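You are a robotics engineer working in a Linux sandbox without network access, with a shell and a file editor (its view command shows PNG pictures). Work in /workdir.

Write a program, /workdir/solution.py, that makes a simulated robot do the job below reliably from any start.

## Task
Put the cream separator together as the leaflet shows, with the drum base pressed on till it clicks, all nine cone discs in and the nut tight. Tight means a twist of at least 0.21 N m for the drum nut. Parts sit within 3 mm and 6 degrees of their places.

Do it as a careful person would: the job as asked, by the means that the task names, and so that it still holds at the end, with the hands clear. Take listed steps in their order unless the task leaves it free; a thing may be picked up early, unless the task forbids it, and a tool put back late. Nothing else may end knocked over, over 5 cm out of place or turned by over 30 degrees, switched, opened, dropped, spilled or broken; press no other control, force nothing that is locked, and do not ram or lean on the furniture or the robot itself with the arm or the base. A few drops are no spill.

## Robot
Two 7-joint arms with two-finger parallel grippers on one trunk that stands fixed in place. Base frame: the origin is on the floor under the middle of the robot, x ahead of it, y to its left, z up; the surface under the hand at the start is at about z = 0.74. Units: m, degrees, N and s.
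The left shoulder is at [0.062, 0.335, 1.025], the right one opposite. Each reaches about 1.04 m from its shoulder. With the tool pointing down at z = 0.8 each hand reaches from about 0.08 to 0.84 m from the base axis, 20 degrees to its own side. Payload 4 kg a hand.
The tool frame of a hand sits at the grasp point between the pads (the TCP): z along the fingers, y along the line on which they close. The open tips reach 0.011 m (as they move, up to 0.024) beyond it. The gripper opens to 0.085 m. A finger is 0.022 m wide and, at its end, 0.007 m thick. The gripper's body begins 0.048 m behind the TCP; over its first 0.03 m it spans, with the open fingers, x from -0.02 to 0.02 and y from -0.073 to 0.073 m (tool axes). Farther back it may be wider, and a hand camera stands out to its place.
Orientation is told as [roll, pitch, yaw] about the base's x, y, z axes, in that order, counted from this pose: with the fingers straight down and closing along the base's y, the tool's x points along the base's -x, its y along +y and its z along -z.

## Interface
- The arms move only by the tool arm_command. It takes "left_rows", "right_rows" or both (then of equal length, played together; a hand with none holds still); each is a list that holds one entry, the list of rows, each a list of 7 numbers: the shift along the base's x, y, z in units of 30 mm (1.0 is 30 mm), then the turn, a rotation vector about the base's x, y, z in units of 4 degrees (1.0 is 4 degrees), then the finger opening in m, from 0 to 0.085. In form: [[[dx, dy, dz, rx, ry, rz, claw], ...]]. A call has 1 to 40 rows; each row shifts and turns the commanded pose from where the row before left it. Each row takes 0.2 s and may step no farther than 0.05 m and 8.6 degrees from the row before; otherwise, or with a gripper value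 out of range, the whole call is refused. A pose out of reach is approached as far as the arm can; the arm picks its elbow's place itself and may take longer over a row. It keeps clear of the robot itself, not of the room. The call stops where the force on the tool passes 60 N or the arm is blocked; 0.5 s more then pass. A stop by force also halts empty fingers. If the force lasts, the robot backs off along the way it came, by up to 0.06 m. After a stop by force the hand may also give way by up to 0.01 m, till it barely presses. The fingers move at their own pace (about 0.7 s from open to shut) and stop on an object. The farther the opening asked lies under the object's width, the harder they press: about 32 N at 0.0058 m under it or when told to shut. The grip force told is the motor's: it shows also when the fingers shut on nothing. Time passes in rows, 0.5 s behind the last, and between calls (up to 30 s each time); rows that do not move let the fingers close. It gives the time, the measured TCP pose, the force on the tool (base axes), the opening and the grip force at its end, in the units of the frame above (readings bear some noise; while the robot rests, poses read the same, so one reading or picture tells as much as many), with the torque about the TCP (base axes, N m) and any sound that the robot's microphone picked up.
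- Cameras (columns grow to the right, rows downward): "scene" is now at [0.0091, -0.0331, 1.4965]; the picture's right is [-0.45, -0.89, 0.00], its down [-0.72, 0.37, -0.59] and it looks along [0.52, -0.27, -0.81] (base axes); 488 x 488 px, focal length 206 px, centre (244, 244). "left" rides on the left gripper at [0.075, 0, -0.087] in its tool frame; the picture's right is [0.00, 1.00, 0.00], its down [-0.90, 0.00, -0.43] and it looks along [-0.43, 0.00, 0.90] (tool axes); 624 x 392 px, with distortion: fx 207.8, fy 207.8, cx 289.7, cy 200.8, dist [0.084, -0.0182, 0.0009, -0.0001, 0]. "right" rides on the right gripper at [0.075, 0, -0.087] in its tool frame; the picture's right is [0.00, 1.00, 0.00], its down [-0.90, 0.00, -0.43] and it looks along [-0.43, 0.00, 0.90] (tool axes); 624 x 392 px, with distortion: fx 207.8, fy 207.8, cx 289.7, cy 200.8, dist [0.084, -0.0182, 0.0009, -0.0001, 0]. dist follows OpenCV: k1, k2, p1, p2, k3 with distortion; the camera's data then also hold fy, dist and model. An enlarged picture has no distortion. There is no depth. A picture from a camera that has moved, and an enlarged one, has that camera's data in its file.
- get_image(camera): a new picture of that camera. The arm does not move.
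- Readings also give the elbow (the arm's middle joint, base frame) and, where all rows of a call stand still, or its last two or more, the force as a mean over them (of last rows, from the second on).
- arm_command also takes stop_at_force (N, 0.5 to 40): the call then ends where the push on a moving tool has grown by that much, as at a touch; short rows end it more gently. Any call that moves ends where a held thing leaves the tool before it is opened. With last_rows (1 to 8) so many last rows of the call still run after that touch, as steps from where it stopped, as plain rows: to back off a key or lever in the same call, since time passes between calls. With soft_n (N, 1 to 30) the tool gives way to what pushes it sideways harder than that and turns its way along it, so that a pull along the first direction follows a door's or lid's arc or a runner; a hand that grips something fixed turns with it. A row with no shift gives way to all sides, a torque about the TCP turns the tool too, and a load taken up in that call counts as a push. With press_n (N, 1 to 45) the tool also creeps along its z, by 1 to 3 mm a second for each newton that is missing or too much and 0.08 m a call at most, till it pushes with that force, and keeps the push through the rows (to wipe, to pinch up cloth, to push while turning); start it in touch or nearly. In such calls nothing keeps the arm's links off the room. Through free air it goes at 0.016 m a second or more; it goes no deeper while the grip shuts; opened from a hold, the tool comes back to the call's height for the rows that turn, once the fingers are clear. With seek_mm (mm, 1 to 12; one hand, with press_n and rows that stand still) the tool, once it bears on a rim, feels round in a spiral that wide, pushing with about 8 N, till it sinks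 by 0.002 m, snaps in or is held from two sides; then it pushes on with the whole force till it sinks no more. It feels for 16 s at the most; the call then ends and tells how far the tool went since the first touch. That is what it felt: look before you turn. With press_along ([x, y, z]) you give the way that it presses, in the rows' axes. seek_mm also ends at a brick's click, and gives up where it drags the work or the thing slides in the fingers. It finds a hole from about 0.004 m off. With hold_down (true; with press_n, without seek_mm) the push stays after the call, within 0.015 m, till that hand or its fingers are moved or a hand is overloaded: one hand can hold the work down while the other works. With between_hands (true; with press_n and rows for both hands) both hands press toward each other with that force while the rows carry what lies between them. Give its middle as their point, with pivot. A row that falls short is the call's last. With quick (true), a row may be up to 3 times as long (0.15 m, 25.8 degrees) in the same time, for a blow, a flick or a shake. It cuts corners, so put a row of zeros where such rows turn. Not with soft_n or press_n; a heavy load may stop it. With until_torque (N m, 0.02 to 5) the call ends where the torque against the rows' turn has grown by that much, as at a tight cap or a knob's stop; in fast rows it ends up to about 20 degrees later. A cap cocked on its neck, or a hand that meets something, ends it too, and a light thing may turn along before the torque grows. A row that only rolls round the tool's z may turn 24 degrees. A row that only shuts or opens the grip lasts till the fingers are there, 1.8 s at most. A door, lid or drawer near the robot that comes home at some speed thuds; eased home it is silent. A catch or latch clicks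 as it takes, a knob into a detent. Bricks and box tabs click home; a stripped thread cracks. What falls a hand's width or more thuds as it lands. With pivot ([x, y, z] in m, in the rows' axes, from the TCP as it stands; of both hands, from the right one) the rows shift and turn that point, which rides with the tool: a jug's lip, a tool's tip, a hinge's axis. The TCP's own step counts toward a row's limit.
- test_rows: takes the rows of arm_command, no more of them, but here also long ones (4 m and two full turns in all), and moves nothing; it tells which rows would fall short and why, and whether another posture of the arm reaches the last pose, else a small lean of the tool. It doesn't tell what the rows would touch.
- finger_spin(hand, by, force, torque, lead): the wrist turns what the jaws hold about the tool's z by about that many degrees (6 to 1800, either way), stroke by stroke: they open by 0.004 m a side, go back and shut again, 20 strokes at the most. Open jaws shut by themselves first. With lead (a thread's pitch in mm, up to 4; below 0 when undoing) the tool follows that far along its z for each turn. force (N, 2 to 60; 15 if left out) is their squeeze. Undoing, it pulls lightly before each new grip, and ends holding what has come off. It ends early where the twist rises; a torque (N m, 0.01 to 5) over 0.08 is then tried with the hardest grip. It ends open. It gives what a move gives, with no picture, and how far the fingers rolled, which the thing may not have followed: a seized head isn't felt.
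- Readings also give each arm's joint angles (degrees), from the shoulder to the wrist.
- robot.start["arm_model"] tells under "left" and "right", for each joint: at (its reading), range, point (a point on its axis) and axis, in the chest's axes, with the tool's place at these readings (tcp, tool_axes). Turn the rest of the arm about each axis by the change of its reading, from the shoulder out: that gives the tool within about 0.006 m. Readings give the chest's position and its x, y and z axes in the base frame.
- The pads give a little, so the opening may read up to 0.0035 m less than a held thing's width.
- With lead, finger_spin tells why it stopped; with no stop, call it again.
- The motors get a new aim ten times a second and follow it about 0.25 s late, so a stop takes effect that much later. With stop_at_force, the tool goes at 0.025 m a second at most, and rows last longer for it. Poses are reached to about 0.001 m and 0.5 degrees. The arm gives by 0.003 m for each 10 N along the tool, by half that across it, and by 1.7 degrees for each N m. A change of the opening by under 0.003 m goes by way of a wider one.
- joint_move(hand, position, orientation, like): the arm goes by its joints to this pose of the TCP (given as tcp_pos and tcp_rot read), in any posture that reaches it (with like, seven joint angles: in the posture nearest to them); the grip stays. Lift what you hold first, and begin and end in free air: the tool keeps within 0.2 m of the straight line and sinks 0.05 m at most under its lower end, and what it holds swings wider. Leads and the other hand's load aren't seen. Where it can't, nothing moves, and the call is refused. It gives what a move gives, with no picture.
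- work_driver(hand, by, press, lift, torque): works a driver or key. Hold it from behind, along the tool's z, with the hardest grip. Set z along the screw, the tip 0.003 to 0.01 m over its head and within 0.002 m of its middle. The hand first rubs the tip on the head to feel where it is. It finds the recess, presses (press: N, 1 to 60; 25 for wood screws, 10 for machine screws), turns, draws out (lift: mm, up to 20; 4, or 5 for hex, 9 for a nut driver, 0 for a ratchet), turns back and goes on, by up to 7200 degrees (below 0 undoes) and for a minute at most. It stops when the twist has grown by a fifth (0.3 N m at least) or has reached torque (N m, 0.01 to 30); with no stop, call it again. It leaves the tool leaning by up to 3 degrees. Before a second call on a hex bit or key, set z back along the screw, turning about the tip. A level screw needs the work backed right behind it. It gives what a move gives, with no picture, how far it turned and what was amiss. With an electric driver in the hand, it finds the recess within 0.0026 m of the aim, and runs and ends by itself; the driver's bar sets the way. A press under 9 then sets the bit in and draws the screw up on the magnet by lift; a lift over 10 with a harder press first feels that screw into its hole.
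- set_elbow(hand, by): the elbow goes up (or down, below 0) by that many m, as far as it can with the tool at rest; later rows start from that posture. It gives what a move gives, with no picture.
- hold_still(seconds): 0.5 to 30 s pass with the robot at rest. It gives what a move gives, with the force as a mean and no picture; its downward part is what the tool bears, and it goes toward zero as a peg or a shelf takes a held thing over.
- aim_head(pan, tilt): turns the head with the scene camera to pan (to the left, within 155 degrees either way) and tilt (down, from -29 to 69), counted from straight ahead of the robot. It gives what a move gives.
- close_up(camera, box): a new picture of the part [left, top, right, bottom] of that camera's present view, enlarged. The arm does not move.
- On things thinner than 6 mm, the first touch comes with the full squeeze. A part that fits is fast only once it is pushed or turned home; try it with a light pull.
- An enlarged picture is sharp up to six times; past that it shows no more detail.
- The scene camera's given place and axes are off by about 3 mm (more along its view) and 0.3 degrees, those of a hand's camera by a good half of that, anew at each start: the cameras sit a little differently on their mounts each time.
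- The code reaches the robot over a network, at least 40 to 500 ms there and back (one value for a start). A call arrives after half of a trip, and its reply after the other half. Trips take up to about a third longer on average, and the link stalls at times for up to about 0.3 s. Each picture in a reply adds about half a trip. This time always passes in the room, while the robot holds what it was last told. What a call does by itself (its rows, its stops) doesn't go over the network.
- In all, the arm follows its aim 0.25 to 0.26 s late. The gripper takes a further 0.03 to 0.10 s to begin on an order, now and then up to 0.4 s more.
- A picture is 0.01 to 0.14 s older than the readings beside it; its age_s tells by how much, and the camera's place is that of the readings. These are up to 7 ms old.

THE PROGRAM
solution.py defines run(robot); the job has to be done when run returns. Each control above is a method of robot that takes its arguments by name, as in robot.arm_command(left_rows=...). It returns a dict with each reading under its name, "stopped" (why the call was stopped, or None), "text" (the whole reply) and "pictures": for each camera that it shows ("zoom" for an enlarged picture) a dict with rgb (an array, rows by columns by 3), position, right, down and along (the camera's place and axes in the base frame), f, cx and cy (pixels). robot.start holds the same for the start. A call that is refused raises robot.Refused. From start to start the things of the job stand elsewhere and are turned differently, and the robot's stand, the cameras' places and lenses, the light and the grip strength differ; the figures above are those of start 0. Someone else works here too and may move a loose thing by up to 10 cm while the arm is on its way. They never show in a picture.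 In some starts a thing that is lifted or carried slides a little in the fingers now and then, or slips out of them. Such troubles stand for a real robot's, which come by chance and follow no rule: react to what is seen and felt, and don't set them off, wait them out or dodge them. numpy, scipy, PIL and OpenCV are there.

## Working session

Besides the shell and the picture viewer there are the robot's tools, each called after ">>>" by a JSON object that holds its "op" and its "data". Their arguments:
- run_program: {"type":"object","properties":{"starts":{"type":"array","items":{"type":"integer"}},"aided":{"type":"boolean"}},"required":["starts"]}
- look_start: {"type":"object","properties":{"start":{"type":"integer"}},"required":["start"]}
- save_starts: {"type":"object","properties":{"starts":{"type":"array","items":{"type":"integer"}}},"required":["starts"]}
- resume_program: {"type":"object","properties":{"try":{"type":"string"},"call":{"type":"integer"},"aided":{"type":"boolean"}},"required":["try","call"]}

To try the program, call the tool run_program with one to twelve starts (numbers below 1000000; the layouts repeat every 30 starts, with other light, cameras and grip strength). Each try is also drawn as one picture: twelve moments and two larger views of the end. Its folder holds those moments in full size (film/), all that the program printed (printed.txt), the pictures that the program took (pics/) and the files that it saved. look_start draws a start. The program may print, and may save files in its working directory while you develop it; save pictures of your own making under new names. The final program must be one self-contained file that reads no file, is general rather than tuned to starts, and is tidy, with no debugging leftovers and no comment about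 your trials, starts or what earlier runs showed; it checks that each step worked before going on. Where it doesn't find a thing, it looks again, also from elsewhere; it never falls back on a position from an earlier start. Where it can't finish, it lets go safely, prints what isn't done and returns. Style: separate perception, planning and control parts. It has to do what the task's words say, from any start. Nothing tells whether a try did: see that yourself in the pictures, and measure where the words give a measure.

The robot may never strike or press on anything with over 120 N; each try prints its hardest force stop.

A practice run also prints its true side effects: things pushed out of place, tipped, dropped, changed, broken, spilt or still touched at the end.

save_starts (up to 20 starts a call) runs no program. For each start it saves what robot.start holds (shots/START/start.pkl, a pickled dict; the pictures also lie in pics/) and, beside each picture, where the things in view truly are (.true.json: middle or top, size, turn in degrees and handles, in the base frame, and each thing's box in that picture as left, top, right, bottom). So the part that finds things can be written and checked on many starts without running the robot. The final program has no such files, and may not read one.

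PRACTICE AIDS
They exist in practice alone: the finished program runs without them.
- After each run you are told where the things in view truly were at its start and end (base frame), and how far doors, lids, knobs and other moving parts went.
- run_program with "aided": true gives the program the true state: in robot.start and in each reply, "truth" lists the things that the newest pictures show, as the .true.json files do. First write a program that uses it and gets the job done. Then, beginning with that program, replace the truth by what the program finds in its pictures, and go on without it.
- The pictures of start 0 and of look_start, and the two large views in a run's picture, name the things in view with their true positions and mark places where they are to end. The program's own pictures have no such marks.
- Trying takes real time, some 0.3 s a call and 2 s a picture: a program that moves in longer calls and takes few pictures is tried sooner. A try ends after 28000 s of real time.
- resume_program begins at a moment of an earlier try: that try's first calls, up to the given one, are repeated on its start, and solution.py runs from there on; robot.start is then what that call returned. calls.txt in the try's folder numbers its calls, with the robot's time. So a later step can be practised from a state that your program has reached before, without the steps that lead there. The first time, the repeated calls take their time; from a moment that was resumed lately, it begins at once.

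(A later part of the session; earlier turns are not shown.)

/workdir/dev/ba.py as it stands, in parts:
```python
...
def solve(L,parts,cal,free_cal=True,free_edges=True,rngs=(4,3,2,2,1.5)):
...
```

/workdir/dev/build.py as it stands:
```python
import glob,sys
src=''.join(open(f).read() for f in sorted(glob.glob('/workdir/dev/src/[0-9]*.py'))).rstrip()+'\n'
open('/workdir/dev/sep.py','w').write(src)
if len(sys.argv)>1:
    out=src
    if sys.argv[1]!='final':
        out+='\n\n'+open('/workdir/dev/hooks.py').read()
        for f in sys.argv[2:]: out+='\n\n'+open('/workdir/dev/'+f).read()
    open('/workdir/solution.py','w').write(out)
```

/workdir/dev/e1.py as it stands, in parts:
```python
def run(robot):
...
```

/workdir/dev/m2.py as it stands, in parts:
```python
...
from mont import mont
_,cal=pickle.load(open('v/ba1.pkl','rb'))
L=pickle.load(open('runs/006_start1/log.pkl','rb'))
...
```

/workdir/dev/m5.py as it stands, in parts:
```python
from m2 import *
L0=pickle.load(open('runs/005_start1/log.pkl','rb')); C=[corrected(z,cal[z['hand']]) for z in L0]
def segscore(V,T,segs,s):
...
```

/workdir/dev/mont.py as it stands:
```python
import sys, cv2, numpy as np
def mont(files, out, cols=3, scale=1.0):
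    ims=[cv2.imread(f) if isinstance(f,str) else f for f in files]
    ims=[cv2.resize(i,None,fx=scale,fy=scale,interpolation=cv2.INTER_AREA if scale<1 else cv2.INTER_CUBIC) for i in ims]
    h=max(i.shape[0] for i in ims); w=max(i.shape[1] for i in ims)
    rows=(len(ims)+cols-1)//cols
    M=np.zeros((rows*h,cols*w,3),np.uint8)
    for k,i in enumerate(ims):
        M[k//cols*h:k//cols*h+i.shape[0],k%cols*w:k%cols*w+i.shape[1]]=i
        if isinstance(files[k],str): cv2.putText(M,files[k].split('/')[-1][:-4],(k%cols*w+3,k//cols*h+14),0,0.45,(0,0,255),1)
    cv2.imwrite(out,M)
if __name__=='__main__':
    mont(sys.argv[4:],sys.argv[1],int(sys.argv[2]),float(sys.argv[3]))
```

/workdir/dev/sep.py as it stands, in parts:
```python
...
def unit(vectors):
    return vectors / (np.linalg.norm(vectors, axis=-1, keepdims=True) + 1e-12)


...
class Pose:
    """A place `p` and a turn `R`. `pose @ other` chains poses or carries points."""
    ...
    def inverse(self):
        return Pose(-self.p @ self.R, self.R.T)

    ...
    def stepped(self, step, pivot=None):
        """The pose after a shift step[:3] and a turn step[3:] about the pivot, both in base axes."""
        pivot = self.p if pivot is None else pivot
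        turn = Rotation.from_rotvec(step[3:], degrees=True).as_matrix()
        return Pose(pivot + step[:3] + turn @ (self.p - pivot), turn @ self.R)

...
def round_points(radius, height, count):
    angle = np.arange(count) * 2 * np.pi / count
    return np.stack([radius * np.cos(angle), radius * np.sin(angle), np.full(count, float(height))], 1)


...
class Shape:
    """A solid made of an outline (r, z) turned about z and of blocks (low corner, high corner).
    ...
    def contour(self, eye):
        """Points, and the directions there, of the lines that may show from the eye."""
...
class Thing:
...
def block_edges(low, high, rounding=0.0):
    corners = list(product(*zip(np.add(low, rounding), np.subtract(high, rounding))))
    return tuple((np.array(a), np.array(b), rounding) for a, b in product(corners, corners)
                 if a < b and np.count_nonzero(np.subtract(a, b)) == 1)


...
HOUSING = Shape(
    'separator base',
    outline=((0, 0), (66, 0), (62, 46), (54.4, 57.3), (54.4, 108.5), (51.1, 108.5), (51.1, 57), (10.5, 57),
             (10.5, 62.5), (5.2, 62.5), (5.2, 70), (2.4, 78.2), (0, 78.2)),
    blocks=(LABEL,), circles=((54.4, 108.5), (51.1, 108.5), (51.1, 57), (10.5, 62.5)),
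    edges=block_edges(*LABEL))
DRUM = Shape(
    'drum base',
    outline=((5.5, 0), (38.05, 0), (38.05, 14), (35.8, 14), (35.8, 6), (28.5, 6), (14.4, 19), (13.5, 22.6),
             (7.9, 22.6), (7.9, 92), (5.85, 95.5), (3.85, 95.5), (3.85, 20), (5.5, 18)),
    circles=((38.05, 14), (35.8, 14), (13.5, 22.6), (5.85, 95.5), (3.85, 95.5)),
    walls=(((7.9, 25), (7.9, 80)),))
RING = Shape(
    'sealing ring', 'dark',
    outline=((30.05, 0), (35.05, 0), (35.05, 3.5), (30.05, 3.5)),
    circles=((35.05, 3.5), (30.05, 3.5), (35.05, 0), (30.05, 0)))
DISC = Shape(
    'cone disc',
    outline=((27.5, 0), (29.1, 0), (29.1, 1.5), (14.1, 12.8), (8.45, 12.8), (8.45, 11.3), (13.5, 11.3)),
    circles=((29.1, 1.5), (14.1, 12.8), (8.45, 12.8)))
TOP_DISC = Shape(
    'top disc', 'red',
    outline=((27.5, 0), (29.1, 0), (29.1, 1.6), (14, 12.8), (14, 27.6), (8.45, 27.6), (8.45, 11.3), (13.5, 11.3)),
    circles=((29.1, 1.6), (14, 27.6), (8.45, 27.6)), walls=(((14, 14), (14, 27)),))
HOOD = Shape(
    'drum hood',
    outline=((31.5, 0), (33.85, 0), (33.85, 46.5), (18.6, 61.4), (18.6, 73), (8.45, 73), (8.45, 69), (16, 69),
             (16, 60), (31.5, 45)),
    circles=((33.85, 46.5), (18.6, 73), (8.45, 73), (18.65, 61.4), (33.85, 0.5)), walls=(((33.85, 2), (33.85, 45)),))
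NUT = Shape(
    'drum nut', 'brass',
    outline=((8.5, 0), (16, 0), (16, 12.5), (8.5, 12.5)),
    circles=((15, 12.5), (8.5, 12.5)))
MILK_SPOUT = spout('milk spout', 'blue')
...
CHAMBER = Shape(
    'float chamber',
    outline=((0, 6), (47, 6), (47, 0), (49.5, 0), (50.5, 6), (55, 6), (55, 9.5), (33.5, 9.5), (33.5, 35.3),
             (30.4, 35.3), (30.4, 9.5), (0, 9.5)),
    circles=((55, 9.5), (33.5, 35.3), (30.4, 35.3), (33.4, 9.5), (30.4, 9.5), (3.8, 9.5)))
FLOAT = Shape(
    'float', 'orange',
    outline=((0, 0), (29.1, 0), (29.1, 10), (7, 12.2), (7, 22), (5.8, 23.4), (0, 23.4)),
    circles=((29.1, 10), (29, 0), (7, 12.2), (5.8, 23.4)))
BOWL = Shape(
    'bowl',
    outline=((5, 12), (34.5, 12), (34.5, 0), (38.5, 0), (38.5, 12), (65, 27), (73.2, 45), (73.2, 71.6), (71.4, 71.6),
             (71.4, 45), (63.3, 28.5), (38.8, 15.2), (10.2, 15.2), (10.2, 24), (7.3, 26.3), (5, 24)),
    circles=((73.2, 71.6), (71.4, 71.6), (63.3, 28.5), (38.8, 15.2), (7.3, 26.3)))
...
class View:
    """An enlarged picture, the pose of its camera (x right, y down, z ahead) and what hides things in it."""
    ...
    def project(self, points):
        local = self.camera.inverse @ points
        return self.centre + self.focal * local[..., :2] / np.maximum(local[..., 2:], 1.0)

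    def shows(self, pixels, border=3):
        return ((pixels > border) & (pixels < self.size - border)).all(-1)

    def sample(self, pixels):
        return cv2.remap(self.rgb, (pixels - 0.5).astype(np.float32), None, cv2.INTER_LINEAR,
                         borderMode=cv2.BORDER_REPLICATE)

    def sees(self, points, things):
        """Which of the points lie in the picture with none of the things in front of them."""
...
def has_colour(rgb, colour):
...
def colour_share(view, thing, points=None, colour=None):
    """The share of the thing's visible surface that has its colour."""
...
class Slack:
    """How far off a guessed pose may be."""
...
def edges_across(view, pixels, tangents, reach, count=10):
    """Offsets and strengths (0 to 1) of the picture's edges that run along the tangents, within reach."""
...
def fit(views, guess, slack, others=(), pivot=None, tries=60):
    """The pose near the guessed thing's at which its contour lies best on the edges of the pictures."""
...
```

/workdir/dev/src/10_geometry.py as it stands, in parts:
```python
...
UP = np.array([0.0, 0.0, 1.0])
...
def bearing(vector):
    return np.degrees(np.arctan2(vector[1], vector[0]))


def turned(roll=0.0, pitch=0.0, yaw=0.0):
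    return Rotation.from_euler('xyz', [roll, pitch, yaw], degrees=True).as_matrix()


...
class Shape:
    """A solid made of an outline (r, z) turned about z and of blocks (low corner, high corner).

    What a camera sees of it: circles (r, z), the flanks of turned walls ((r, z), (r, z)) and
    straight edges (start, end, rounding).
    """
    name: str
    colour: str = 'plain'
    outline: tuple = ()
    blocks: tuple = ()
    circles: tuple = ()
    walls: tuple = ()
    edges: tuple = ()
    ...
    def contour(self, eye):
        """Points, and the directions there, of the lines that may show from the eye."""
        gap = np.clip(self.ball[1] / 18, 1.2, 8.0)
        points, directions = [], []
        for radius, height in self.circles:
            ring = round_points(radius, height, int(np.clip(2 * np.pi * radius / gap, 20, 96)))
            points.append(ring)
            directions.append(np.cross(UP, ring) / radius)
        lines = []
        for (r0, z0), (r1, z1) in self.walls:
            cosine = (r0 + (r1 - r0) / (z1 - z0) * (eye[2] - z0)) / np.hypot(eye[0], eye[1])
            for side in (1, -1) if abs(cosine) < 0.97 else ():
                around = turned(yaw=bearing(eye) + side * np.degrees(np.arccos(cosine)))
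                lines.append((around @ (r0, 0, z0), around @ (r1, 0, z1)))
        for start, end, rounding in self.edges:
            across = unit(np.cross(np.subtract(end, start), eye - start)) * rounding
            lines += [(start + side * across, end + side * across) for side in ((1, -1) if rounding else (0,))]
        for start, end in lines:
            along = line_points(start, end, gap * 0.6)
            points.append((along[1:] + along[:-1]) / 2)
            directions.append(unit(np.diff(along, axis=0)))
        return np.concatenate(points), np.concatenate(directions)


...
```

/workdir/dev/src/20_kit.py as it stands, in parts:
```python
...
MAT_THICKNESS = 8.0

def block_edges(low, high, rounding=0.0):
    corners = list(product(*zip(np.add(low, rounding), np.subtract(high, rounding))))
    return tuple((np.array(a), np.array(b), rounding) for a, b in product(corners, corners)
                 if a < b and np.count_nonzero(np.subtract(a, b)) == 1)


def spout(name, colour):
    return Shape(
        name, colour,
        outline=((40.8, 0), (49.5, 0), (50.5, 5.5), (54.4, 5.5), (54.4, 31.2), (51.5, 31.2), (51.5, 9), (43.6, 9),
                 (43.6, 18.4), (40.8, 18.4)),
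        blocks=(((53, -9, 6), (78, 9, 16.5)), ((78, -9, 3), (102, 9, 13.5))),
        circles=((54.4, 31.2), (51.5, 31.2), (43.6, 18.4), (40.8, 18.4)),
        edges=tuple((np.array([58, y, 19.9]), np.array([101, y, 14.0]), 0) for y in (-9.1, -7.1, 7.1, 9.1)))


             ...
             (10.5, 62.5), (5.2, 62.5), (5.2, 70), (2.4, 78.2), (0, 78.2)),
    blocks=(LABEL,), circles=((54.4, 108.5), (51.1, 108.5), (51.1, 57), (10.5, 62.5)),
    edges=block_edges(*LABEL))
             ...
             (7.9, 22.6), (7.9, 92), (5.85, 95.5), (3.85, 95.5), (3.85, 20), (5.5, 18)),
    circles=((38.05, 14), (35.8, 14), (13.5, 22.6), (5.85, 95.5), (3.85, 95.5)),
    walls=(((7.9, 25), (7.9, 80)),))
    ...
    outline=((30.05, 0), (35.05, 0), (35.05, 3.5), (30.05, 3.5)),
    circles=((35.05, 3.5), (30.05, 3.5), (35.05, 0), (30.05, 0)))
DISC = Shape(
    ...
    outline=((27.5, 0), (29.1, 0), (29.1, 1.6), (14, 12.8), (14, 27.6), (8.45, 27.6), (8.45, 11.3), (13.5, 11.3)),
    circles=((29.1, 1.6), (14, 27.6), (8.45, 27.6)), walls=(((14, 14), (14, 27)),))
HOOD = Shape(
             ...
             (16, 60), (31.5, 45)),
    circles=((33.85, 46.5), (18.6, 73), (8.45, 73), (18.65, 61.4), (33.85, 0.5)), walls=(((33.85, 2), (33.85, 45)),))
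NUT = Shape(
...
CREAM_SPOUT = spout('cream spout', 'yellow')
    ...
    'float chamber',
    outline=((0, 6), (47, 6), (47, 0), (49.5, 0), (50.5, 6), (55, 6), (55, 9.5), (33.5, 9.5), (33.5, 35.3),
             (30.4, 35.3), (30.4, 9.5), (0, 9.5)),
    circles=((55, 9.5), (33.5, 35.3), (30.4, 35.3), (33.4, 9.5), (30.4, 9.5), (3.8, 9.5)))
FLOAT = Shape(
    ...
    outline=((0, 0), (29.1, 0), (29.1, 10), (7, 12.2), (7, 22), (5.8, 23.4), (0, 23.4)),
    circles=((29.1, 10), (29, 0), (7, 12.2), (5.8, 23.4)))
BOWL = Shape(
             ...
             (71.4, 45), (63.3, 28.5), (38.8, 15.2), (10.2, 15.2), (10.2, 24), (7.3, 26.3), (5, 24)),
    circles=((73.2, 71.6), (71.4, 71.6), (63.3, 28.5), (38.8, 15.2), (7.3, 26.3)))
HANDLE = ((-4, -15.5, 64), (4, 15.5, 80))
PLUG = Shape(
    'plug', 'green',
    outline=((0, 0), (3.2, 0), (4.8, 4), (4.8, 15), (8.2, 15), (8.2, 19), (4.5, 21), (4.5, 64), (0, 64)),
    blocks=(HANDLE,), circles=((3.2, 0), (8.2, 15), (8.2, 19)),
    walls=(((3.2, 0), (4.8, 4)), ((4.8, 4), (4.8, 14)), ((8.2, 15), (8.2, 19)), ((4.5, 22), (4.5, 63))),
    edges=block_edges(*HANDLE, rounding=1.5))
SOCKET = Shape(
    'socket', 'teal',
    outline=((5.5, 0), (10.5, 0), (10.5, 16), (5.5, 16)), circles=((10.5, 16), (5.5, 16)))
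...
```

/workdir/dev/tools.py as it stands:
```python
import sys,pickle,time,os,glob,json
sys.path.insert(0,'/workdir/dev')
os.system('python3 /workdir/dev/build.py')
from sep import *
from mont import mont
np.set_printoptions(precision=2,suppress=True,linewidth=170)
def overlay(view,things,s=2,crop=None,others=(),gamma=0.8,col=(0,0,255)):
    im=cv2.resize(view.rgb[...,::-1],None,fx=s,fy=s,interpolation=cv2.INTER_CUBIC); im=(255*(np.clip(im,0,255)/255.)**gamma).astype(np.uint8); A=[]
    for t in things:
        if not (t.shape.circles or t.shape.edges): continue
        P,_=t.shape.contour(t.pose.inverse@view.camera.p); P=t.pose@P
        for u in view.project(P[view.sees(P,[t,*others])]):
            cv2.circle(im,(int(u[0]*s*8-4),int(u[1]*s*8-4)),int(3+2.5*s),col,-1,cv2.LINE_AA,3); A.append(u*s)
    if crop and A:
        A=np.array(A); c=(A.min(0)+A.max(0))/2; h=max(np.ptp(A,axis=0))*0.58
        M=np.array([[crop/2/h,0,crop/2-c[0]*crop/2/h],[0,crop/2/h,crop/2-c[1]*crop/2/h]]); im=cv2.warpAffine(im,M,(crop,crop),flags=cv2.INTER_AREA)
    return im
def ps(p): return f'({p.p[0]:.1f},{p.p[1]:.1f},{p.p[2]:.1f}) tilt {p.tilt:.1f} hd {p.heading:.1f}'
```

View /workdir/v/a.png

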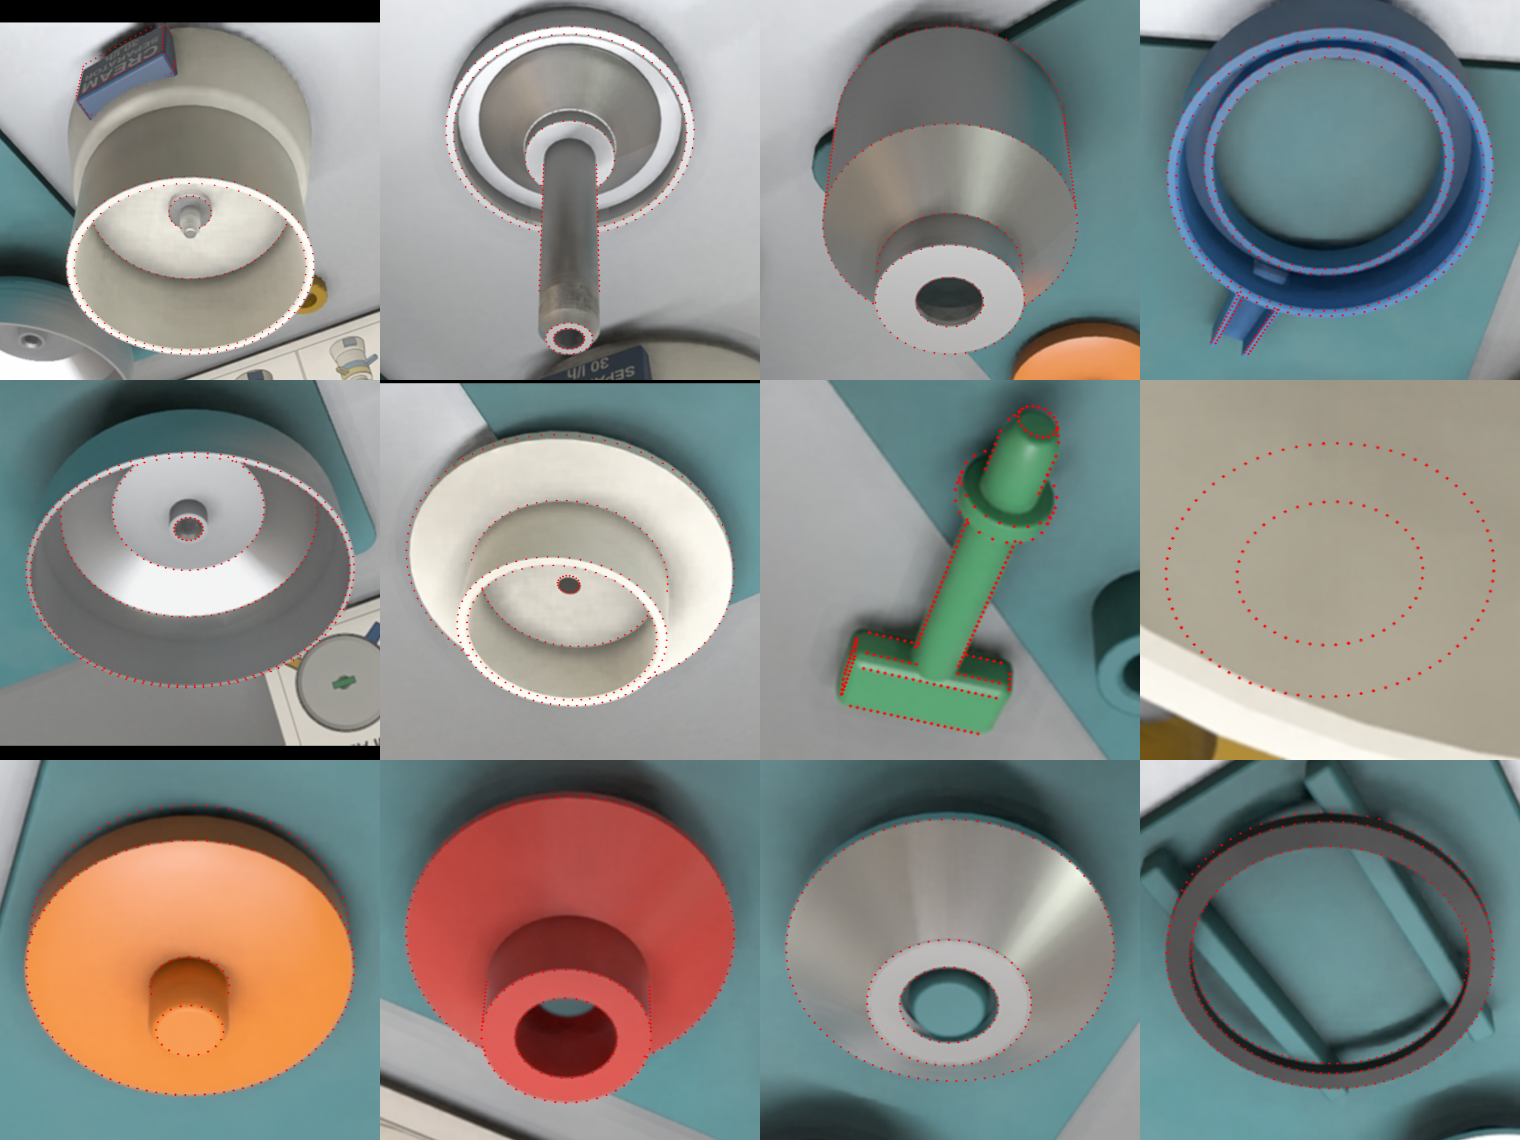

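```bash
cd /workdir && cat >> dev/tools.py <<'E'
def refine(groups,make,x,free,rngs=(5,4,3,2.5,2,1.5,1.2,1,1),others=None,prior=0.3):
    """groups: list of (views,pose); make(x)->Shape"""
    x=np.array(x,float); poses=[g[1] for g in groups]; n=len(free); x0=x.copy()
    for rng in rngs:
        s0=make(x); ss=[]
        for i in free:
            y=x.copy(); y[i]+=1e-4; s=make(y); s.__dict__['ball']=s0.ball; ss.append(s)
        J=[];r=[];W=[]
        for gi,(V,_) in enumerate(groups):
            pose=poses[gi]
            for v in V:
                eye=pose.inverse@v.camera.p; P,D=s0.contour(eye); Pw=pose@P; vis=v.sees(Pw,[Thing(s0,pose)]); px=v.project(Pw[vis]); t=unit(v.project(Pw[vis]+0.01*D[vis]@pose.R.T)-px); nr=t[:,::-1]*(1,-1)
                j=np.zeros((vis.sum(),n+6*len(groups)))
                for k,s in enumerate(ss):
                    Q=s.contour(eye)[0]
                    if len(Q)==len(P): j[:,k]=((v.project(pose@Q[vis])-px)*nr).sum(1)/1e-4
                for k in range(6): j[:,n+6*gi+k]=((v.project(pose.stepped(np.eye(6)[k]*1e-3)@P[vis])-px)*nr).sum(1)/1e-3
                o,e=edges_across(v,px,t,3*rng); w=e*np.exp(-.5*(o/rng)**2); b=w.argmax(1); i=np.arange(len(b))
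                J.append(j); r.append(o[i,b]); W.append(w[i,b])
        J,r,W=map(np.concatenate,(J,r,W)); pr=np.r_[np.full(n,prior),np.full(6*len(groups),0.05)]
        d=np.linalg.solve(J.T@(J*W[:,None])+np.diag(pr),J.T@(r*W)+pr*np.r_[(x0-x)[free],np.zeros(6*len(groups))])
        x[free]+=d[:n]; poses=[p.stepped(d[n+6*i:n+6*i+6]) for i,p in enumerate(poses)]
    return x,poses,np.mean(W>0.2)
def circ(shape,circles=None):
    from dataclasses import replace
    c=np.array(circles or shape.circles,float)
    return (lambda x: replace(shape,circles=tuple(map(tuple,x.reshape(-1,2))))),c.ravel(),[i for i in range(c.size) if i!=1]
E
cat > dev/t.py <<'E'
from tools import *
from dataclasses import replace
L=pickle.load(open('runs/005_start1/log.pkl','rb')); parts,cal=pickle.load(open('v/ba1.pkl','rb'))
G={k:Pose(*g) for k,g in pickle.load(open('v/g2.pkl','rb')).items()}
ce={h:np.r_[c[:3]*1000,np.degrees(c[3:])] for h,c in cal.items()}
VV=lambda k:[View(z,ce[z['hand']]) for z in L if z['tag']==k]
ims=[]
def go(k,make,x,free,pose=None,vi=(0,2),**kw):
    V=VV(k); x,(p,),m=refine([(V,pose or G[k])],make,x,free,**kw); print(k,ps(p),f'{m:.2f}',np.round(x,2).tolist())
    for i in vi: ims.append(overlay(V[i],[Thing(make(x),p)],2,380))
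go('chamber',*circ(CHAMBER,((33.5,35.3),(30.4,35.3),(54.3,10.3),(54.3,7),(33.4,10),(30.4,10),(3.8,10))))
go('float',*circ(FLOAT,((29.1,10),(29,2),(7,12.2),(5.8,23.4),(7,22))),vi=(2,))
go('base',*circ(HOUSING,((54.4,108.5),(51.1,108.5),(51.1,57),(10.5,62.5),(54.4,57.3))),vi=(1,))
def plug(x):
    r0,r1,z1,zc,rc,zc2,rs,zh,zt,w,t,rd=x
    H=((-t,-w,zh),(t,w,zt))
    return Shape('plug','green',outline=((0,0),(r0,0),(r1,z1),(r1,zc),(rc,zc),(rc,zc2),(rs,zc2),(rs,zh),(0,zh)),blocks=(H,),circles=((r0,0),(rc,zc),(rc,zc2)),
      walls=(((r0,0),(r1,z1)),((r1,z1),(r1,zc-1)),((rc,zc),(rc,zc2)),((rs,zc2+1),(rs,zh-1))),edges=tuple(e for e in block_edges(*H,rounding=rd)))
go('plug',plug,[2.8,4.9,4.5,14.5,8,18,4.5,64,80,15.5,4,1.5],list(range(12)),vi=(0,1,2))
def sp(x):
    c=x[:8].reshape(-1,2); W,w,Z0,Z1=x[8:]
    return replace(MILK_SPOUT,circles=tuple(map(tuple,c)),edges=tuple((np.array([58,y,Z0]),np.array([101,y,Z1]),0) for y in (-W,-w,w,W)))
go('milk',sp,[54.4,31.2,51.5,31.2,43.6,18.4,40.8,18.4,9.1,7.1,19.9,14],[0,2,3,4,5,6,7,8,9,10,11],vi=(0,))
V=VV('nut'); f=fit(V[:2],Thing(NUT,Pose((636,-125,740))),Slack(12,2,2),tries=300); print(ps(f.pose),f.match)
ims+= [overlay(v,[Thing(NUT,f.pose)],2,380) for v in V[:2]]
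for k,s in (('bowl',BOWL),('drum',DRUM),('hood',HOOD),('top',TOP_DISC),('disc',DISC),('ring',RING)): go(k,*circ(s),vi=(),rngs=(2,1.5,1,1))
mont(ims,'v/a.png',4)
E
python3 dev/t.py
```

```text
chamber (617.0,-590.3,747.2) tilt 7.7 hd 0.2 0.97 [33.73, 35.3, 30.27, 34.31, 54.19, 9.83, 54.29, 6.26, 33.61, 9.82, 30.73, 9.37, 3.77, 10.22]
float (474.9,23.3,748.4) tilt 0.3 hd 0.0 0.94 [29.09, 10.0, 28.76, 2.45, 6.96, 12.04, 5.57, 23.52, 6.2, 23.05]
base (514.1,-140.6,740.0) tilt 0.4 hd 177.9 0.93 [54.37, 108.5, 50.9, 107.41, 51.31, 55.65, 10.53, 61.74, 54.66, 56.89]
plug (457.2,-557.1,761.9) tilt 101.8 hd 139.1 0.85 [3.43, 4.85, 3.16, 14.71, 7.74, 18.5, 4.83, 64.79, 80.47, 16.06, 4.11, 0.03]
milk (355.9,-312.8,748.6) tilt 0.2 hd -22.1 0.98 [54.37, 31.2, 51.26, 29.67, 43.58, 17.65, 40.59, 17.44, 8.13, 8.12, 19.69, 13.51]
(635.6,-123.3,740.0) tilt 0.3 hd -0.0 0.09836065573770492
bowl (575.4,-308.2,746.2) tilt 0.3 hd 0.0 0.97 [73.46, 71.6, 71.56, 72.53, 63.36, 29.6, 39.15, 15.98, 7.11, 27.65]
drum (348.9,-90.8,739.3) tilt 0.0 hd 0.0 0.98 [38.05, 14.0, 35.76, 13.95, 13.48, 22.6, 5.87, 95.5, 3.85, 95.51]
hood (355.3,31.5,747.8) tilt 0.1 hd 0.0 0.97 [33.79, 46.5, 18.62, 72.98, 8.45, 72.99, 18.71, 61.38, 33.8, 1.15]
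top (637.2,43.1,765.7) tilt 0.2 hd 0.0 0.98 [29.06, 1.6, 14.02, 27.37, 8.44, 27.42]
disc (457.6,301.1,765.6) tilt 0.1 hd 0.0 1.00 [29.14, 1.5, 14.11, 12.76, 8.47, 12.7]
ring (372.2,297.8,757.3) tilt 0.1 hd -0.0 0.93 [35.09, 3.5, 30.02, 3.52, 35.41, 1.1, 30.15, 0.11]
```

View /workdir/v/a.png

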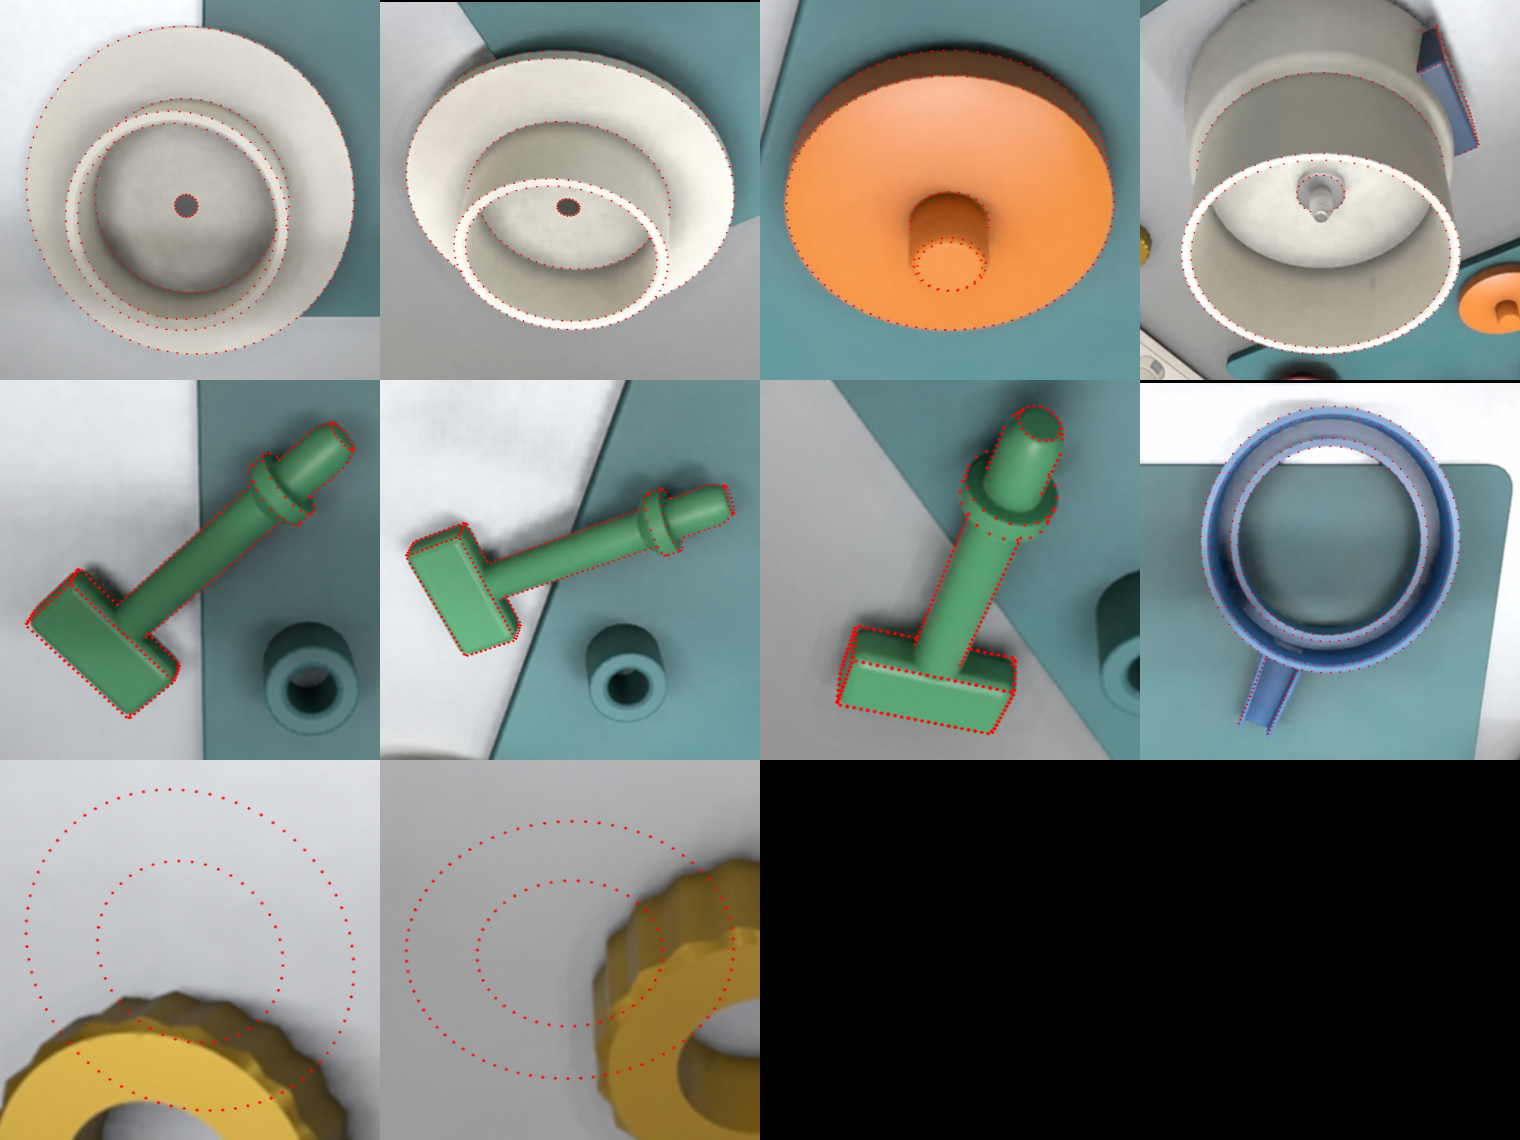

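```bash
cd /workdir && python3 - <<'E'
import re
s=open('dev/src/20_kit.py').read()
s=s.replace("""(55, 6), (55, 9.5), (33.5, 9.5), (33.5, 35.3),
             (30.4, 35.3), (30.4, 9.5), (0, 9.5)),
    circles=((55, 9.5), (33.5, 35.3), (30.4, 35.3), (33.4, 9.5), (30.4, 9.5), (3.8, 9.5)))""","""(54.3, 6), (54.3, 10), (33.6, 10), (33.6, 35),
             (30.5, 35), (30.5, 10), (0, 10)),
    circles=((54.25, 10), (33.65, 35), (30.45, 35), (54.3, 6.4), (33.6, 10), (30.6, 10), (3.8, 10)))""")
s=s.replace("circles=((29.1, 10), (29, 0), (7, 12.2), (5.8, 23.4)))","circles=((29.1, 10), (7, 12.1), (28.8, 2.4), (5.8, 23.4)))")
s=s.replace("HANDLE = ((-4, -15.5, 64), (4, 15.5, 80))","HANDLE = ((-4, -15.9, 64.8), (4, 15.9, 80.4))")
s=s.replace("""    outline=((0, 0), (3.2, 0), (4.8, 4), (4.8, 15), (8.2, 15), (8.2, 19), (4.5, 21), (4.5, 64), (0, 64)),
    blocks=(HANDLE,), circles=((3.2, 0), (8.2, 15), (8.2, 19)),
    walls=(((3.2, 0), (4.8, 4)), ((4.8, 4), (4.8, 14)), ((8.2, 15), (8.2, 19)), ((4.5, 22), (4.5, 63))),
    edges=block_edges(*HANDLE, rounding=1.5))""","""    outline=((0, 0), (3.4, 0), (4.85, 3.4), (4.85, 14.7), (7.8, 14.7), (7.8, 18.5), (4.8, 18.5), (4.8, 65), (0, 65)),
    blocks=(HANDLE,), circles=((3.4, 0), (7.8, 14.7), (7.8, 18.5)),
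    walls=(((3.4, 0), (4.85, 3.4)), ((4.85, 3.4), (4.85, 14)), ((7.8, 14.7), (7.8, 18.5)), ((4.8, 20), (4.8, 64))),
    edges=block_edges(*HANDLE))""")
s=s.replace("""def block_edges(low, high, rounding=0.0):
    corners = list(product(*zip(np.add(low, rounding), np.subtract(high, rounding))))
    return tuple((np.array(a), np.array(b), rounding) for a, b in product(corners, corners)
                 if a < b and np.count_nonzero(np.subtract(a, b)) == 1)
""","""def block_edges(low, high):
    corners = set(product(*zip(low, high)))
    return tuple((a, b) for a, b in product(corners, corners) if a < b and np.count_nonzero(np.subtract(a, b)) == 1)
""")
s=s.replace("edges=tuple((np.array([58, y, 19.9]), np.array([101, y, 14.0]), 0) for y in (-9.1, -7.1, 7.1, 9.1)))","edges=(((58, -8.2, 19.9), (101, -8.2, 13.8)), ((58, 8.2, 19.9), (101, 8.2, 13.8))))")
s=s.replace("circles=((54.4, 31.2), (51.5, 31.2), (43.6, 18.4), (40.8, 18.4))","circles=((54.4, 31), (51.4, 31), (43.6, 18.2), (40.7, 18.2))")
s=s.replace("circles=((54.4, 108.5), (51.1, 108.5), (51.1, 57), (10.5, 62.5))","circles=((54.4, 108.3), (51, 108.3), (51.2, 56.2), (10.5, 62), (54.5, 57))")
s=s.replace("circles=((73.2, 71.6), (71.4, 71.6), (63.3, 28.5), (38.8, 15.2), (7.3, 26.3))","circles=((73.4, 71.6), (71.5, 71.6), (39.1, 15.4), (63.35, 29), (7.1, 27))")
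s=s.replace("circles=((29.1, 1.6), (14, 27.6), (8.45, 27.6))","circles=((29.1, 1.6), (14, 27.4), (8.45, 27.4))")
s=s.replace("(18.65, 61.4), (33.85, 0.5))","(18.65, 61.4), (33.8, 1))")
s=s.replace("circles=((38.05, 14), (35.8, 14), (13.5, 22.6), (5.85, 95.5), (3.85, 95.5))","circles=((38.05, 14), (35.8, 14), (5.85, 95.5), (13.5, 22.6), (3.85, 95.5))")
s=s.replace("circles=((35.05, 3.5), (30.05, 3.5), (35.05, 0), (30.05, 0))","circles=((35.05, 3.5), (30.05, 3.5), (30.05, 0), (35.05, 0))")
open('dev/src/20_kit.py','w').write(s)
s=open('dev/src/10_geometry.py').read()
s=s.replace("""        for start, end, rounding in self.edges:
            across = unit(np.cross(np.subtract(end, start), eye - start)) * rounding
            lines += [(start + side * across, end + side * across) for side in ((1, -1) if rounding else (0,))]
""","").replace("        lines = []\n","        lines = list(self.edges)\n").replace("straight edges (start, end, rounding)","straight edges (start, end)")
open('dev/src/10_geometry.py','w').write(s)
E
cat > dev/src/32_search.py <<'E'
class Plan:
    """A square of the table, seen from straight above."""

    def __init__(self, middle, reach, cell=1.25):
        steps = np.arange(-reach, reach, cell)
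        self.cell = cell
        self.places = np.stack(np.meshgrid(middle[0] + steps, middle[1] + steps), -1)

    def picture(self, view, height):
        """What the view shows of the level at this height, and where it shows it."""
        pixels = view.project(np.dstack([self.places, np.full(self.places.shape[:2], height)]))
        return view.sample(pixels), view.shows(pixels)

    def roundness(self, view, radius, height):
        """For each place, how much of a level circle round it runs along edges of the picture."""
        rgb, shown = self.picture(view, height)
        across, along = (cv2.Sobel(rgb, -1, *order, scale=1 / 8) for order in ((1, 0), (0, 1)))
        power = (across ** 2 + along ** 2).sum(-1) + (1.5 * view.grain) ** 2
        doubled = (across ** 2 - along ** 2).sum(-1), 2 * (across * along).sum(-1)
        span = int(radius / self.cell) + 3
        y, x = np.mgrid[-span:span + 1, -span:span + 1]
        band = np.exp(-0.5 * (np.hypot(x, y) - radius / self.cell) ** 2)
        angle = 2 * np.arctan2(y, x)
        return sum(cv2.filter2D(field * shown / power, -1, band * wave(angle) / band.sum(),
                                borderType=cv2.BORDER_CONSTANT)
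                   for field, wave in zip(doubled, (np.cos, np.sin)))


def with_heading(views, thing):
    """The thing turned about its axis so that its label or snout lies where that colour shows."""
    if thing.shape is HOUSING:
        marks, colour = np.array(list(product((65, 68.3), (-19, -10, 0, 10, 19), (42.8,)))), 'blue'
        marks = np.concatenate([marks, marks[5:] - (0, 0, 8)])
    elif thing.shape in (MILK_SPOUT, CREAM_SPOUT):
        marks, colour = np.array(list(product((70, 80, 90, 98), (-6, 0, 6), (13,)))), thing.shape.colour
    else:
        return thing
    poses = [thing.pose @ Pose(R=turned(yaw=yaw)) for yaw in range(0, 360, 3)]
    points = np.array([pose @ marks for pose in poses])
    shares = sum((has_colour(view.sample(view.project(points)), colour) & view.shows(view.project(points))).mean(1)
                 for view in views)
    return Thing(thing.shape, poses[np.argmax(ndimage.gaussian_filter1d(shares, 1.5, mode='wrap'))])


def round_guesses(view, shape, plan, level, count):
    """Upright poses on this level at which the picture shows the shape's main circles."""
    score = np.mean([plan.roundness(view, radius, level + height) for radius, height in shape.circles[:3]], 0)
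    peaks = np.argwhere((score == ndimage.maximum_filter(score, 9)) & (score > 0.17))
    peaks = peaks[np.argsort(-score[tuple(peaks.T)])][:8 * count + 20]
    things = (Thing(shape, Pose((*plan.places[row, column], level))) for row, column in peaks)
    return [thing for thing in things if colour_share(view, thing) > 0.5][:count]


def plug_guesses(view, plan, level):
    """Poses of the plug, lying either way round or standing, for each green patch of its size."""
    rgb, shown = plan.picture(view, level + 4)
    patches, count = ndimage.label(ndimage.binary_opening(has_colour(rgb, 'green') & shown))
    guesses = []
    for index in range(1, count + 1):
        places = plan.places[patches == index]
        if 200 < len(places) * plan.cell ** 2 < 3000:
            direction = np.linalg.svd(places - places.mean(0), full_matrices=False)[2][0]
            extent = (places - places.mean(0)) @ direction
            middle = np.r_[places.mean(0) + direction * (extent.min() + extent.max()) / 2, level + 4]
            for way in (0, 180):
                lying = turned(pitch=90, yaw=bearing(direction) + way)
                guesses.append(Pose(middle - 40 * lying[:, 2], lying))
            ray = middle - view.camera.p
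            handle = view.camera.p + ray * (level + 75 - view.camera.p[2]) / ray[2]
            guesses += [Pose(handle - 75 * UP, turned(yaw=yaw)) for yaw in (0, 45, 90, 135)]
    return [Thing(PLUG, pose) for pose in guesses]


LEVELS = {DISC: 22.0, TOP_DISC: 22.0, RING: 16.0}


def search(view, shape, plan, table, count=3, others=()):
    """Everything within the plan that looks like the shape, as (rating, thing), the best first."""
    level = table + LEVELS.get(shape, MAT_THICKNESS / 2)
    guesses = plug_guesses(view, plan, level) if shape is PLUG else round_guesses(view, shape, plan, level, count)
    found = []
    for guess in guesses:
        first = fit([view], guess, Slack(4, 6, 4, 10), others, tries=30)
        if first.match > 0.4:
            final = fit([view], with_heading([view], Thing(shape, first.pose)), Slack(1.5, 4, 3), others, tries=12)
            thing = Thing(shape, final.pose)
            rating = final.match * min(1.0, final.seen / 0.6) * min(1.0, colour_share(view, thing) / 0.8)
            found.append((rating, thing))
    return sorted((entry for entry in found if entry[0] > 0.4), key=lambda entry: -entry[0])


E
cat > dev/t.py <<'E'
from tools import *
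ALL=[HOUSING,DRUM,RING,DISC,TOP_DISC,HOOD,NUT,MILK_SPOUT,CREAM_SPOUT,CHAMBER,FLOAT,BOWL,PLUG,SOCKET]
for st in sys.argv[1:]:
    L=pickle.load(open(f'runs/007_start{st}/log.pkl','rb')); V=[View(z) for z in L[:4]]
    t0=time.time(); F=[]
    for vi,v in enumerate(V):
        d=v.camera.R@np.r_[(v.size/2-v.centre)/v.focal,1]; c=v.camera.p+d*(740-v.camera.p[2])/d[2]
        plan=Plan(c,400)
        for s in ALL: F+=[(r,t,vi) for r,t in search(v,s,plan,740,12 if s is DISC else 3)]
    print('start',st,time.time()-t0)
    for s in ALL: print(s.name,'|'.join(f'{r:.2f} v{vi} {t.pose.p[0]:.0f},{t.pose.p[1]:.0f},{t.pose.p[2]:.0f}' for r,t,vi in sorted(F,key=lambda e:-e[0]) if t.shape is s))
E
python3 dev/t.py 3 12
```

```text
start 3 23.799139976501465
separator base 0.90 v2 606,-280,747|0.41 v3 655,-516,748
drum base 0.96 v2 435,-269,735|0.47 v3 514,-790,751|0.44 v2 832,-343,747|0.42 v3 731,-692,748|0.42 v3 496,-457,760
sealing ring 0.82 v0 638,137,745|0.78 v0 549,137,747|0.77 v1 726,-45,747|0.77 v0 726,138,747|0.68 v1 726,-134,752|0.68 v2 726,-125,747|0.63 v2 504,-446,759
cone disc 0.98 v0 720,50,762|0.98 v0 635,49,761|0.98 v1 635,-42,763|0.98 v1 721,-41,762|0.98 v1 632,135,762|0.97 v0 634,137,761|0.97 v1 718,136,762|0.97 v0 549,48,762|0.97 v1 634,46,762|0.96 v0 548,137,761|0.96 v1 549,-43,764|0.96 v1 548,45,763|0.96 v1 719,48,763|0.95 v1 546,133,762|0.94 v0 720,138,761|0.90 v2 435,-268,747|0.66 v0 464,136,772|0.64 v0 463,136,767|0.64 v3 728,-690,763|0.49 v2 429,-272,755|0.48 v1 847,115,764|0.47 v2 857,-276,772|0.45 v2 611,-288,759|0.44 v3 525,-787,766|0.43 v3 525,-792,759|0.42 v1 444,-91,766|0.42 v2 820,-339,769
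top disc 0.92 v2 720,-128,763|0.91 v1 721,-129,764
drum hood 0.86 v1 456,-76,752|0.79 v2 436,-264,744|0.73 v0 463,133,730|0.46 v3 500,-459,748|0.43 v3 715,-677,745|0.43 v3 712,-677,750
drum nut 0.91 v1 858,117,747
milk spout 0.99 v3 494,-454,756|0.87 v2 495,-448,756
cream spout 
float chamber 0.84 v3 725,-688,756|0.56 v3 492,-451,737|0.53 v2 437,-267,741|0.45 v2 495,-436,756
float 1.00 v2 584,-150,744|0.96 v1 586,-155,740
bowl 0.82 v3 683,-515,755|0.44 v2 495,-447,739
plug 0.74 v3 525,-679,741
socket 0.71 v3 602,-738,742|0.67 v3 598,-729,751
start 12 24.08092474937439
separator base 0.92 v2 417,-177,750|0.46 v2 553,-375,745
drum base 0.90 v1 366,-38,746|0.54 v0 535,135,740|0.53 v2 740,-366,739|0.52 v0 360,227,739|0.47 v3 658,-633,747
sealing ring 0.77 v0 622,45,746|0.75 v0 622,137,748|0.73 v0 622,227,751|0.71 v1 536,46,750|0.69 v1 624,46,751|0.63 v1 624,-44,751|0.56 v2 748,-362,752|0.53 v2 390,-357,755|0.50 v2 375,-358,760
cone disc 1.00 v0 447,226,764|1.00 v1 450,225,764|1.00 v1 536,224,765|0.99 v0 533,226,764|0.99 v1 450,136,765|0.98 v0 618,48,765|0.98 v0 447,138,764|0.98 v1 536,136,765|0.97 v1 536,48,765|0.97 v1 622,224,765|0.97 v0 619,225,764|0.97 v0 532,49,764|0.97 v0 618,137,765|0.97 v0 446,50,765|0.97 v1 622,136,765|0.97 v1 621,48,765|0.96 v0 533,137,764|0.96 v1 450,48,765|0.85 v1 367,-37,762|0.56 v3 662,-632,771|0.54 v0 365,224,767|0.52 v0 372,221,784|0.51 v2 738,-356,768|0.50 v3 500,-643,765|0.47 v2 775,-290,767|0.46 v2 847,-207,765|0.46 v2 608,-132,760|0.44 v2 405,-169,755|0.44 v2 881,-453,761|0.42 v2 390,-169,760|0.40 v2 901,-350,761
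top disc 1.00 v1 621,-41,765
drum hood 0.88 v0 344,78,756|0.81 v1 348,76,756|0.63 v0 440,230,738|0.56 v3 639,-620,745|0.49 v3 342,-594,756|0.44 v0 616,235,744|0.44 v1 631,45,739|0.42 v2 423,-176,745
drum nut 1.00 v1 610,-130,745|1.00 v2 611,-130,742|0.41 v3 390,-609,746
milk spout 0.98 v2 385,-364,758|0.51 v3 383,-368,751
cream spout 1.00 v3 332,-589,758
float chamber 0.93 v3 651,-630,758|0.50 v1 367,-36,748|0.46 v2 401,-164,740|0.46 v2 394,-179,750|0.45 v0 362,225,746|0.42 v2 383,-360,748
float 1.00 v0 735,84,739|1.00 v1 738,83,741
bowl 0.98 v2 562,-399,758|0.74 v3 563,-407,759|0.43 v2 425,-179,743
plug 0.69 v3 540,-613,738|0.51 v3 504,-608,742
socket 0.90 v3 498,-652,740|0.40 v0 342,230,747
```

```bash
cd /workdir && cat > dev/t2.py <<'E'
from tools import *
import cProfile,pstats
def truth(st): return json.load(open(f'shots/{st}/pics/000_scene.true.json'))['things']
for st in (0,2,3,4,5,6,7,8,9,10,11,12):
    L=pickle.load(open(f'runs/007_start{st}/log.pkl','rb')); V=[View(z) for z in L[:2]]
    c=[t['centre'] for t in truth(st) if t['name']=='sealing ring']
    if not c: continue
    c=np.array(c[0])*1000; o=''
    for v in V:
        if not v.shows(v.project(c)): continue
        plan=Plan(c,60); sc=np.mean([plan.roundness(v,r,756+h) for r,h in RING.circles[:3]],0)
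        f=fit([v],Thing(RING,Pose(c-[0,0,2])),Slack(3,3,2))
        hs=lambda r: np.median(cv2.cvtColor(v.sample(v.project(f.pose@round_points(r,3.5,60))[None])/np.float32(255),cv2.COLOR_RGB2HSV)[0],0)
        o+=f' | {sc.max():.2f} m {f.match:.2f} {hs(32.5)} {hs(22)}'
    print(st,o)
v=V[1]; plan=Plan((520,0),400)
cProfile.run('[search(v,s,plan,740,3) for s in (HOUSING,DRUM,RING,DISC,NUT,MILK_SPOUT,BOWL)]','v/p')
pstats.Stats('v/p').sort_stats('cumtime').print_stats(14)
E
python3 dev/t2.py | cut -c1-170
```

```text
0  | 0.73 m 0.92 [205.76   0.14   0.25] [191.29   0.37   0.4 ] | 0.74 m 0.94 [193.95   0.04   0.26] [185.18   0.3    0.42]
2  | 0.77 m 0.96 [27.29  0.04  0.24] [179.85   0.28   0.38] | 0.76 m 0.96 [25.88  0.13  0.24] [170.94   0.26   0.37]
3  | 0.71 m 0.96 [49.06  0.05  0.26] [173.17   0.22   0.41] | 0.69 m 0.91 [189.11   0.04   0.28] [184.8    0.28   0.44]
4  | 0.73 m 0.91 [204.66   0.02   0.26] [185.21   0.27   0.42] | 0.73 m 0.89 [186.59   0.03   0.26] [184.1    0.3    0.42]
5  | 0.74 m 0.93 [28.61  0.16  0.31] [160.2    0.19   0.46] | 0.76 m 0.85 [27.42  0.12  0.27] [170.37   0.23   0.4 ]
6  | 0.71 m 0.91 [33.18  0.13  0.28] [162.3    0.19   0.4 ]
7  | 0.75 m 0.90 [199.34   0.14   0.3 ] [189.52   0.37   0.48] | 0.77 m 0.93 [30.8   0.14  0.33] [164.45   0.22   0.48]
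8  | 0.70 m 0.92 [38.84  0.08  0.23] [170.83   0.26   0.35] | 0.73 m 0.97 [26.29  0.12  0.22] [171.43   0.23   0.33]
9  | 0.68 m 0.82 [203.09   0.12   0.2 ] [190.15   0.35   0.34]
10  | 0.70 m 0.84 [200.49   0.1    0.23] [188.52   0.33   0.36]
11  | 0.72 m 0.96 [64.12  0.04  0.24] [175.07   0.27   0.37] | 0.71 m 0.89 [108.84   0.04   0.23] [175.9    0.26   0.37]
12  | 0.74 m 0.89 [339.15   0.04   0.26] [185.66   0.26   0.43] | 0.54 m 0.89 [180.49   0.02   0.24] [182.47   0.32   0.36]
Tue Dec 22 01:19:57 2026    v/p

         171606 function calls (171439 primitive calls) in 4.109 seconds

   Ordered by: cumulative time
   List reduced from 268 to 14 due to restriction <14>

   ncalls  tottime  percall  cumtime  percall filename:lineno(function)
        1    0.000    0.000    4.109    4.109 {built-in method builtins.exec}
        1    0.000    0.000    4.108    4.108 <string>:1(<module>)
        7    0.002    0.000    4.108    0.587 /workdir/dev/sep.py:555(search)
        7    0.003    0.000    3.571    0.510 /workdir/dev/sep.py:523(round_guesses)
      367    0.338    0.001    2.029    0.006 /workdir/dev/sep.py:353(sees)
      295    0.006    0.000    1.980    0.007 /workdir/dev/sep.py:377(colour_share)
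      367    0.002    0.000    1.638    0.004 /workdir/dev/sep.py:199(distance)
       20    0.063    0.003    1.533    0.077 /workdir/dev/sep.py:492(roundness)
      367    0.613    0.002    1.480    0.004 /workdir/dev/sep.py:130(distance)
     5935    1.286    0.000    1.286    0.000 {method 'reduce' of 'numpy.ufunc' objects}
       20    0.005    0.000    0.597    0.030 {built-in method builtins.sum}
       60    0.014    0.000    0.592    0.010 /workdir/dev/sep.py:502(<genexpr>)
       40    0.578    0.014    0.578    0.014 {filter2D}
       24    0.014    0.001    0.522    0.022 /workdir/dev/sep.py:444(fit)
```

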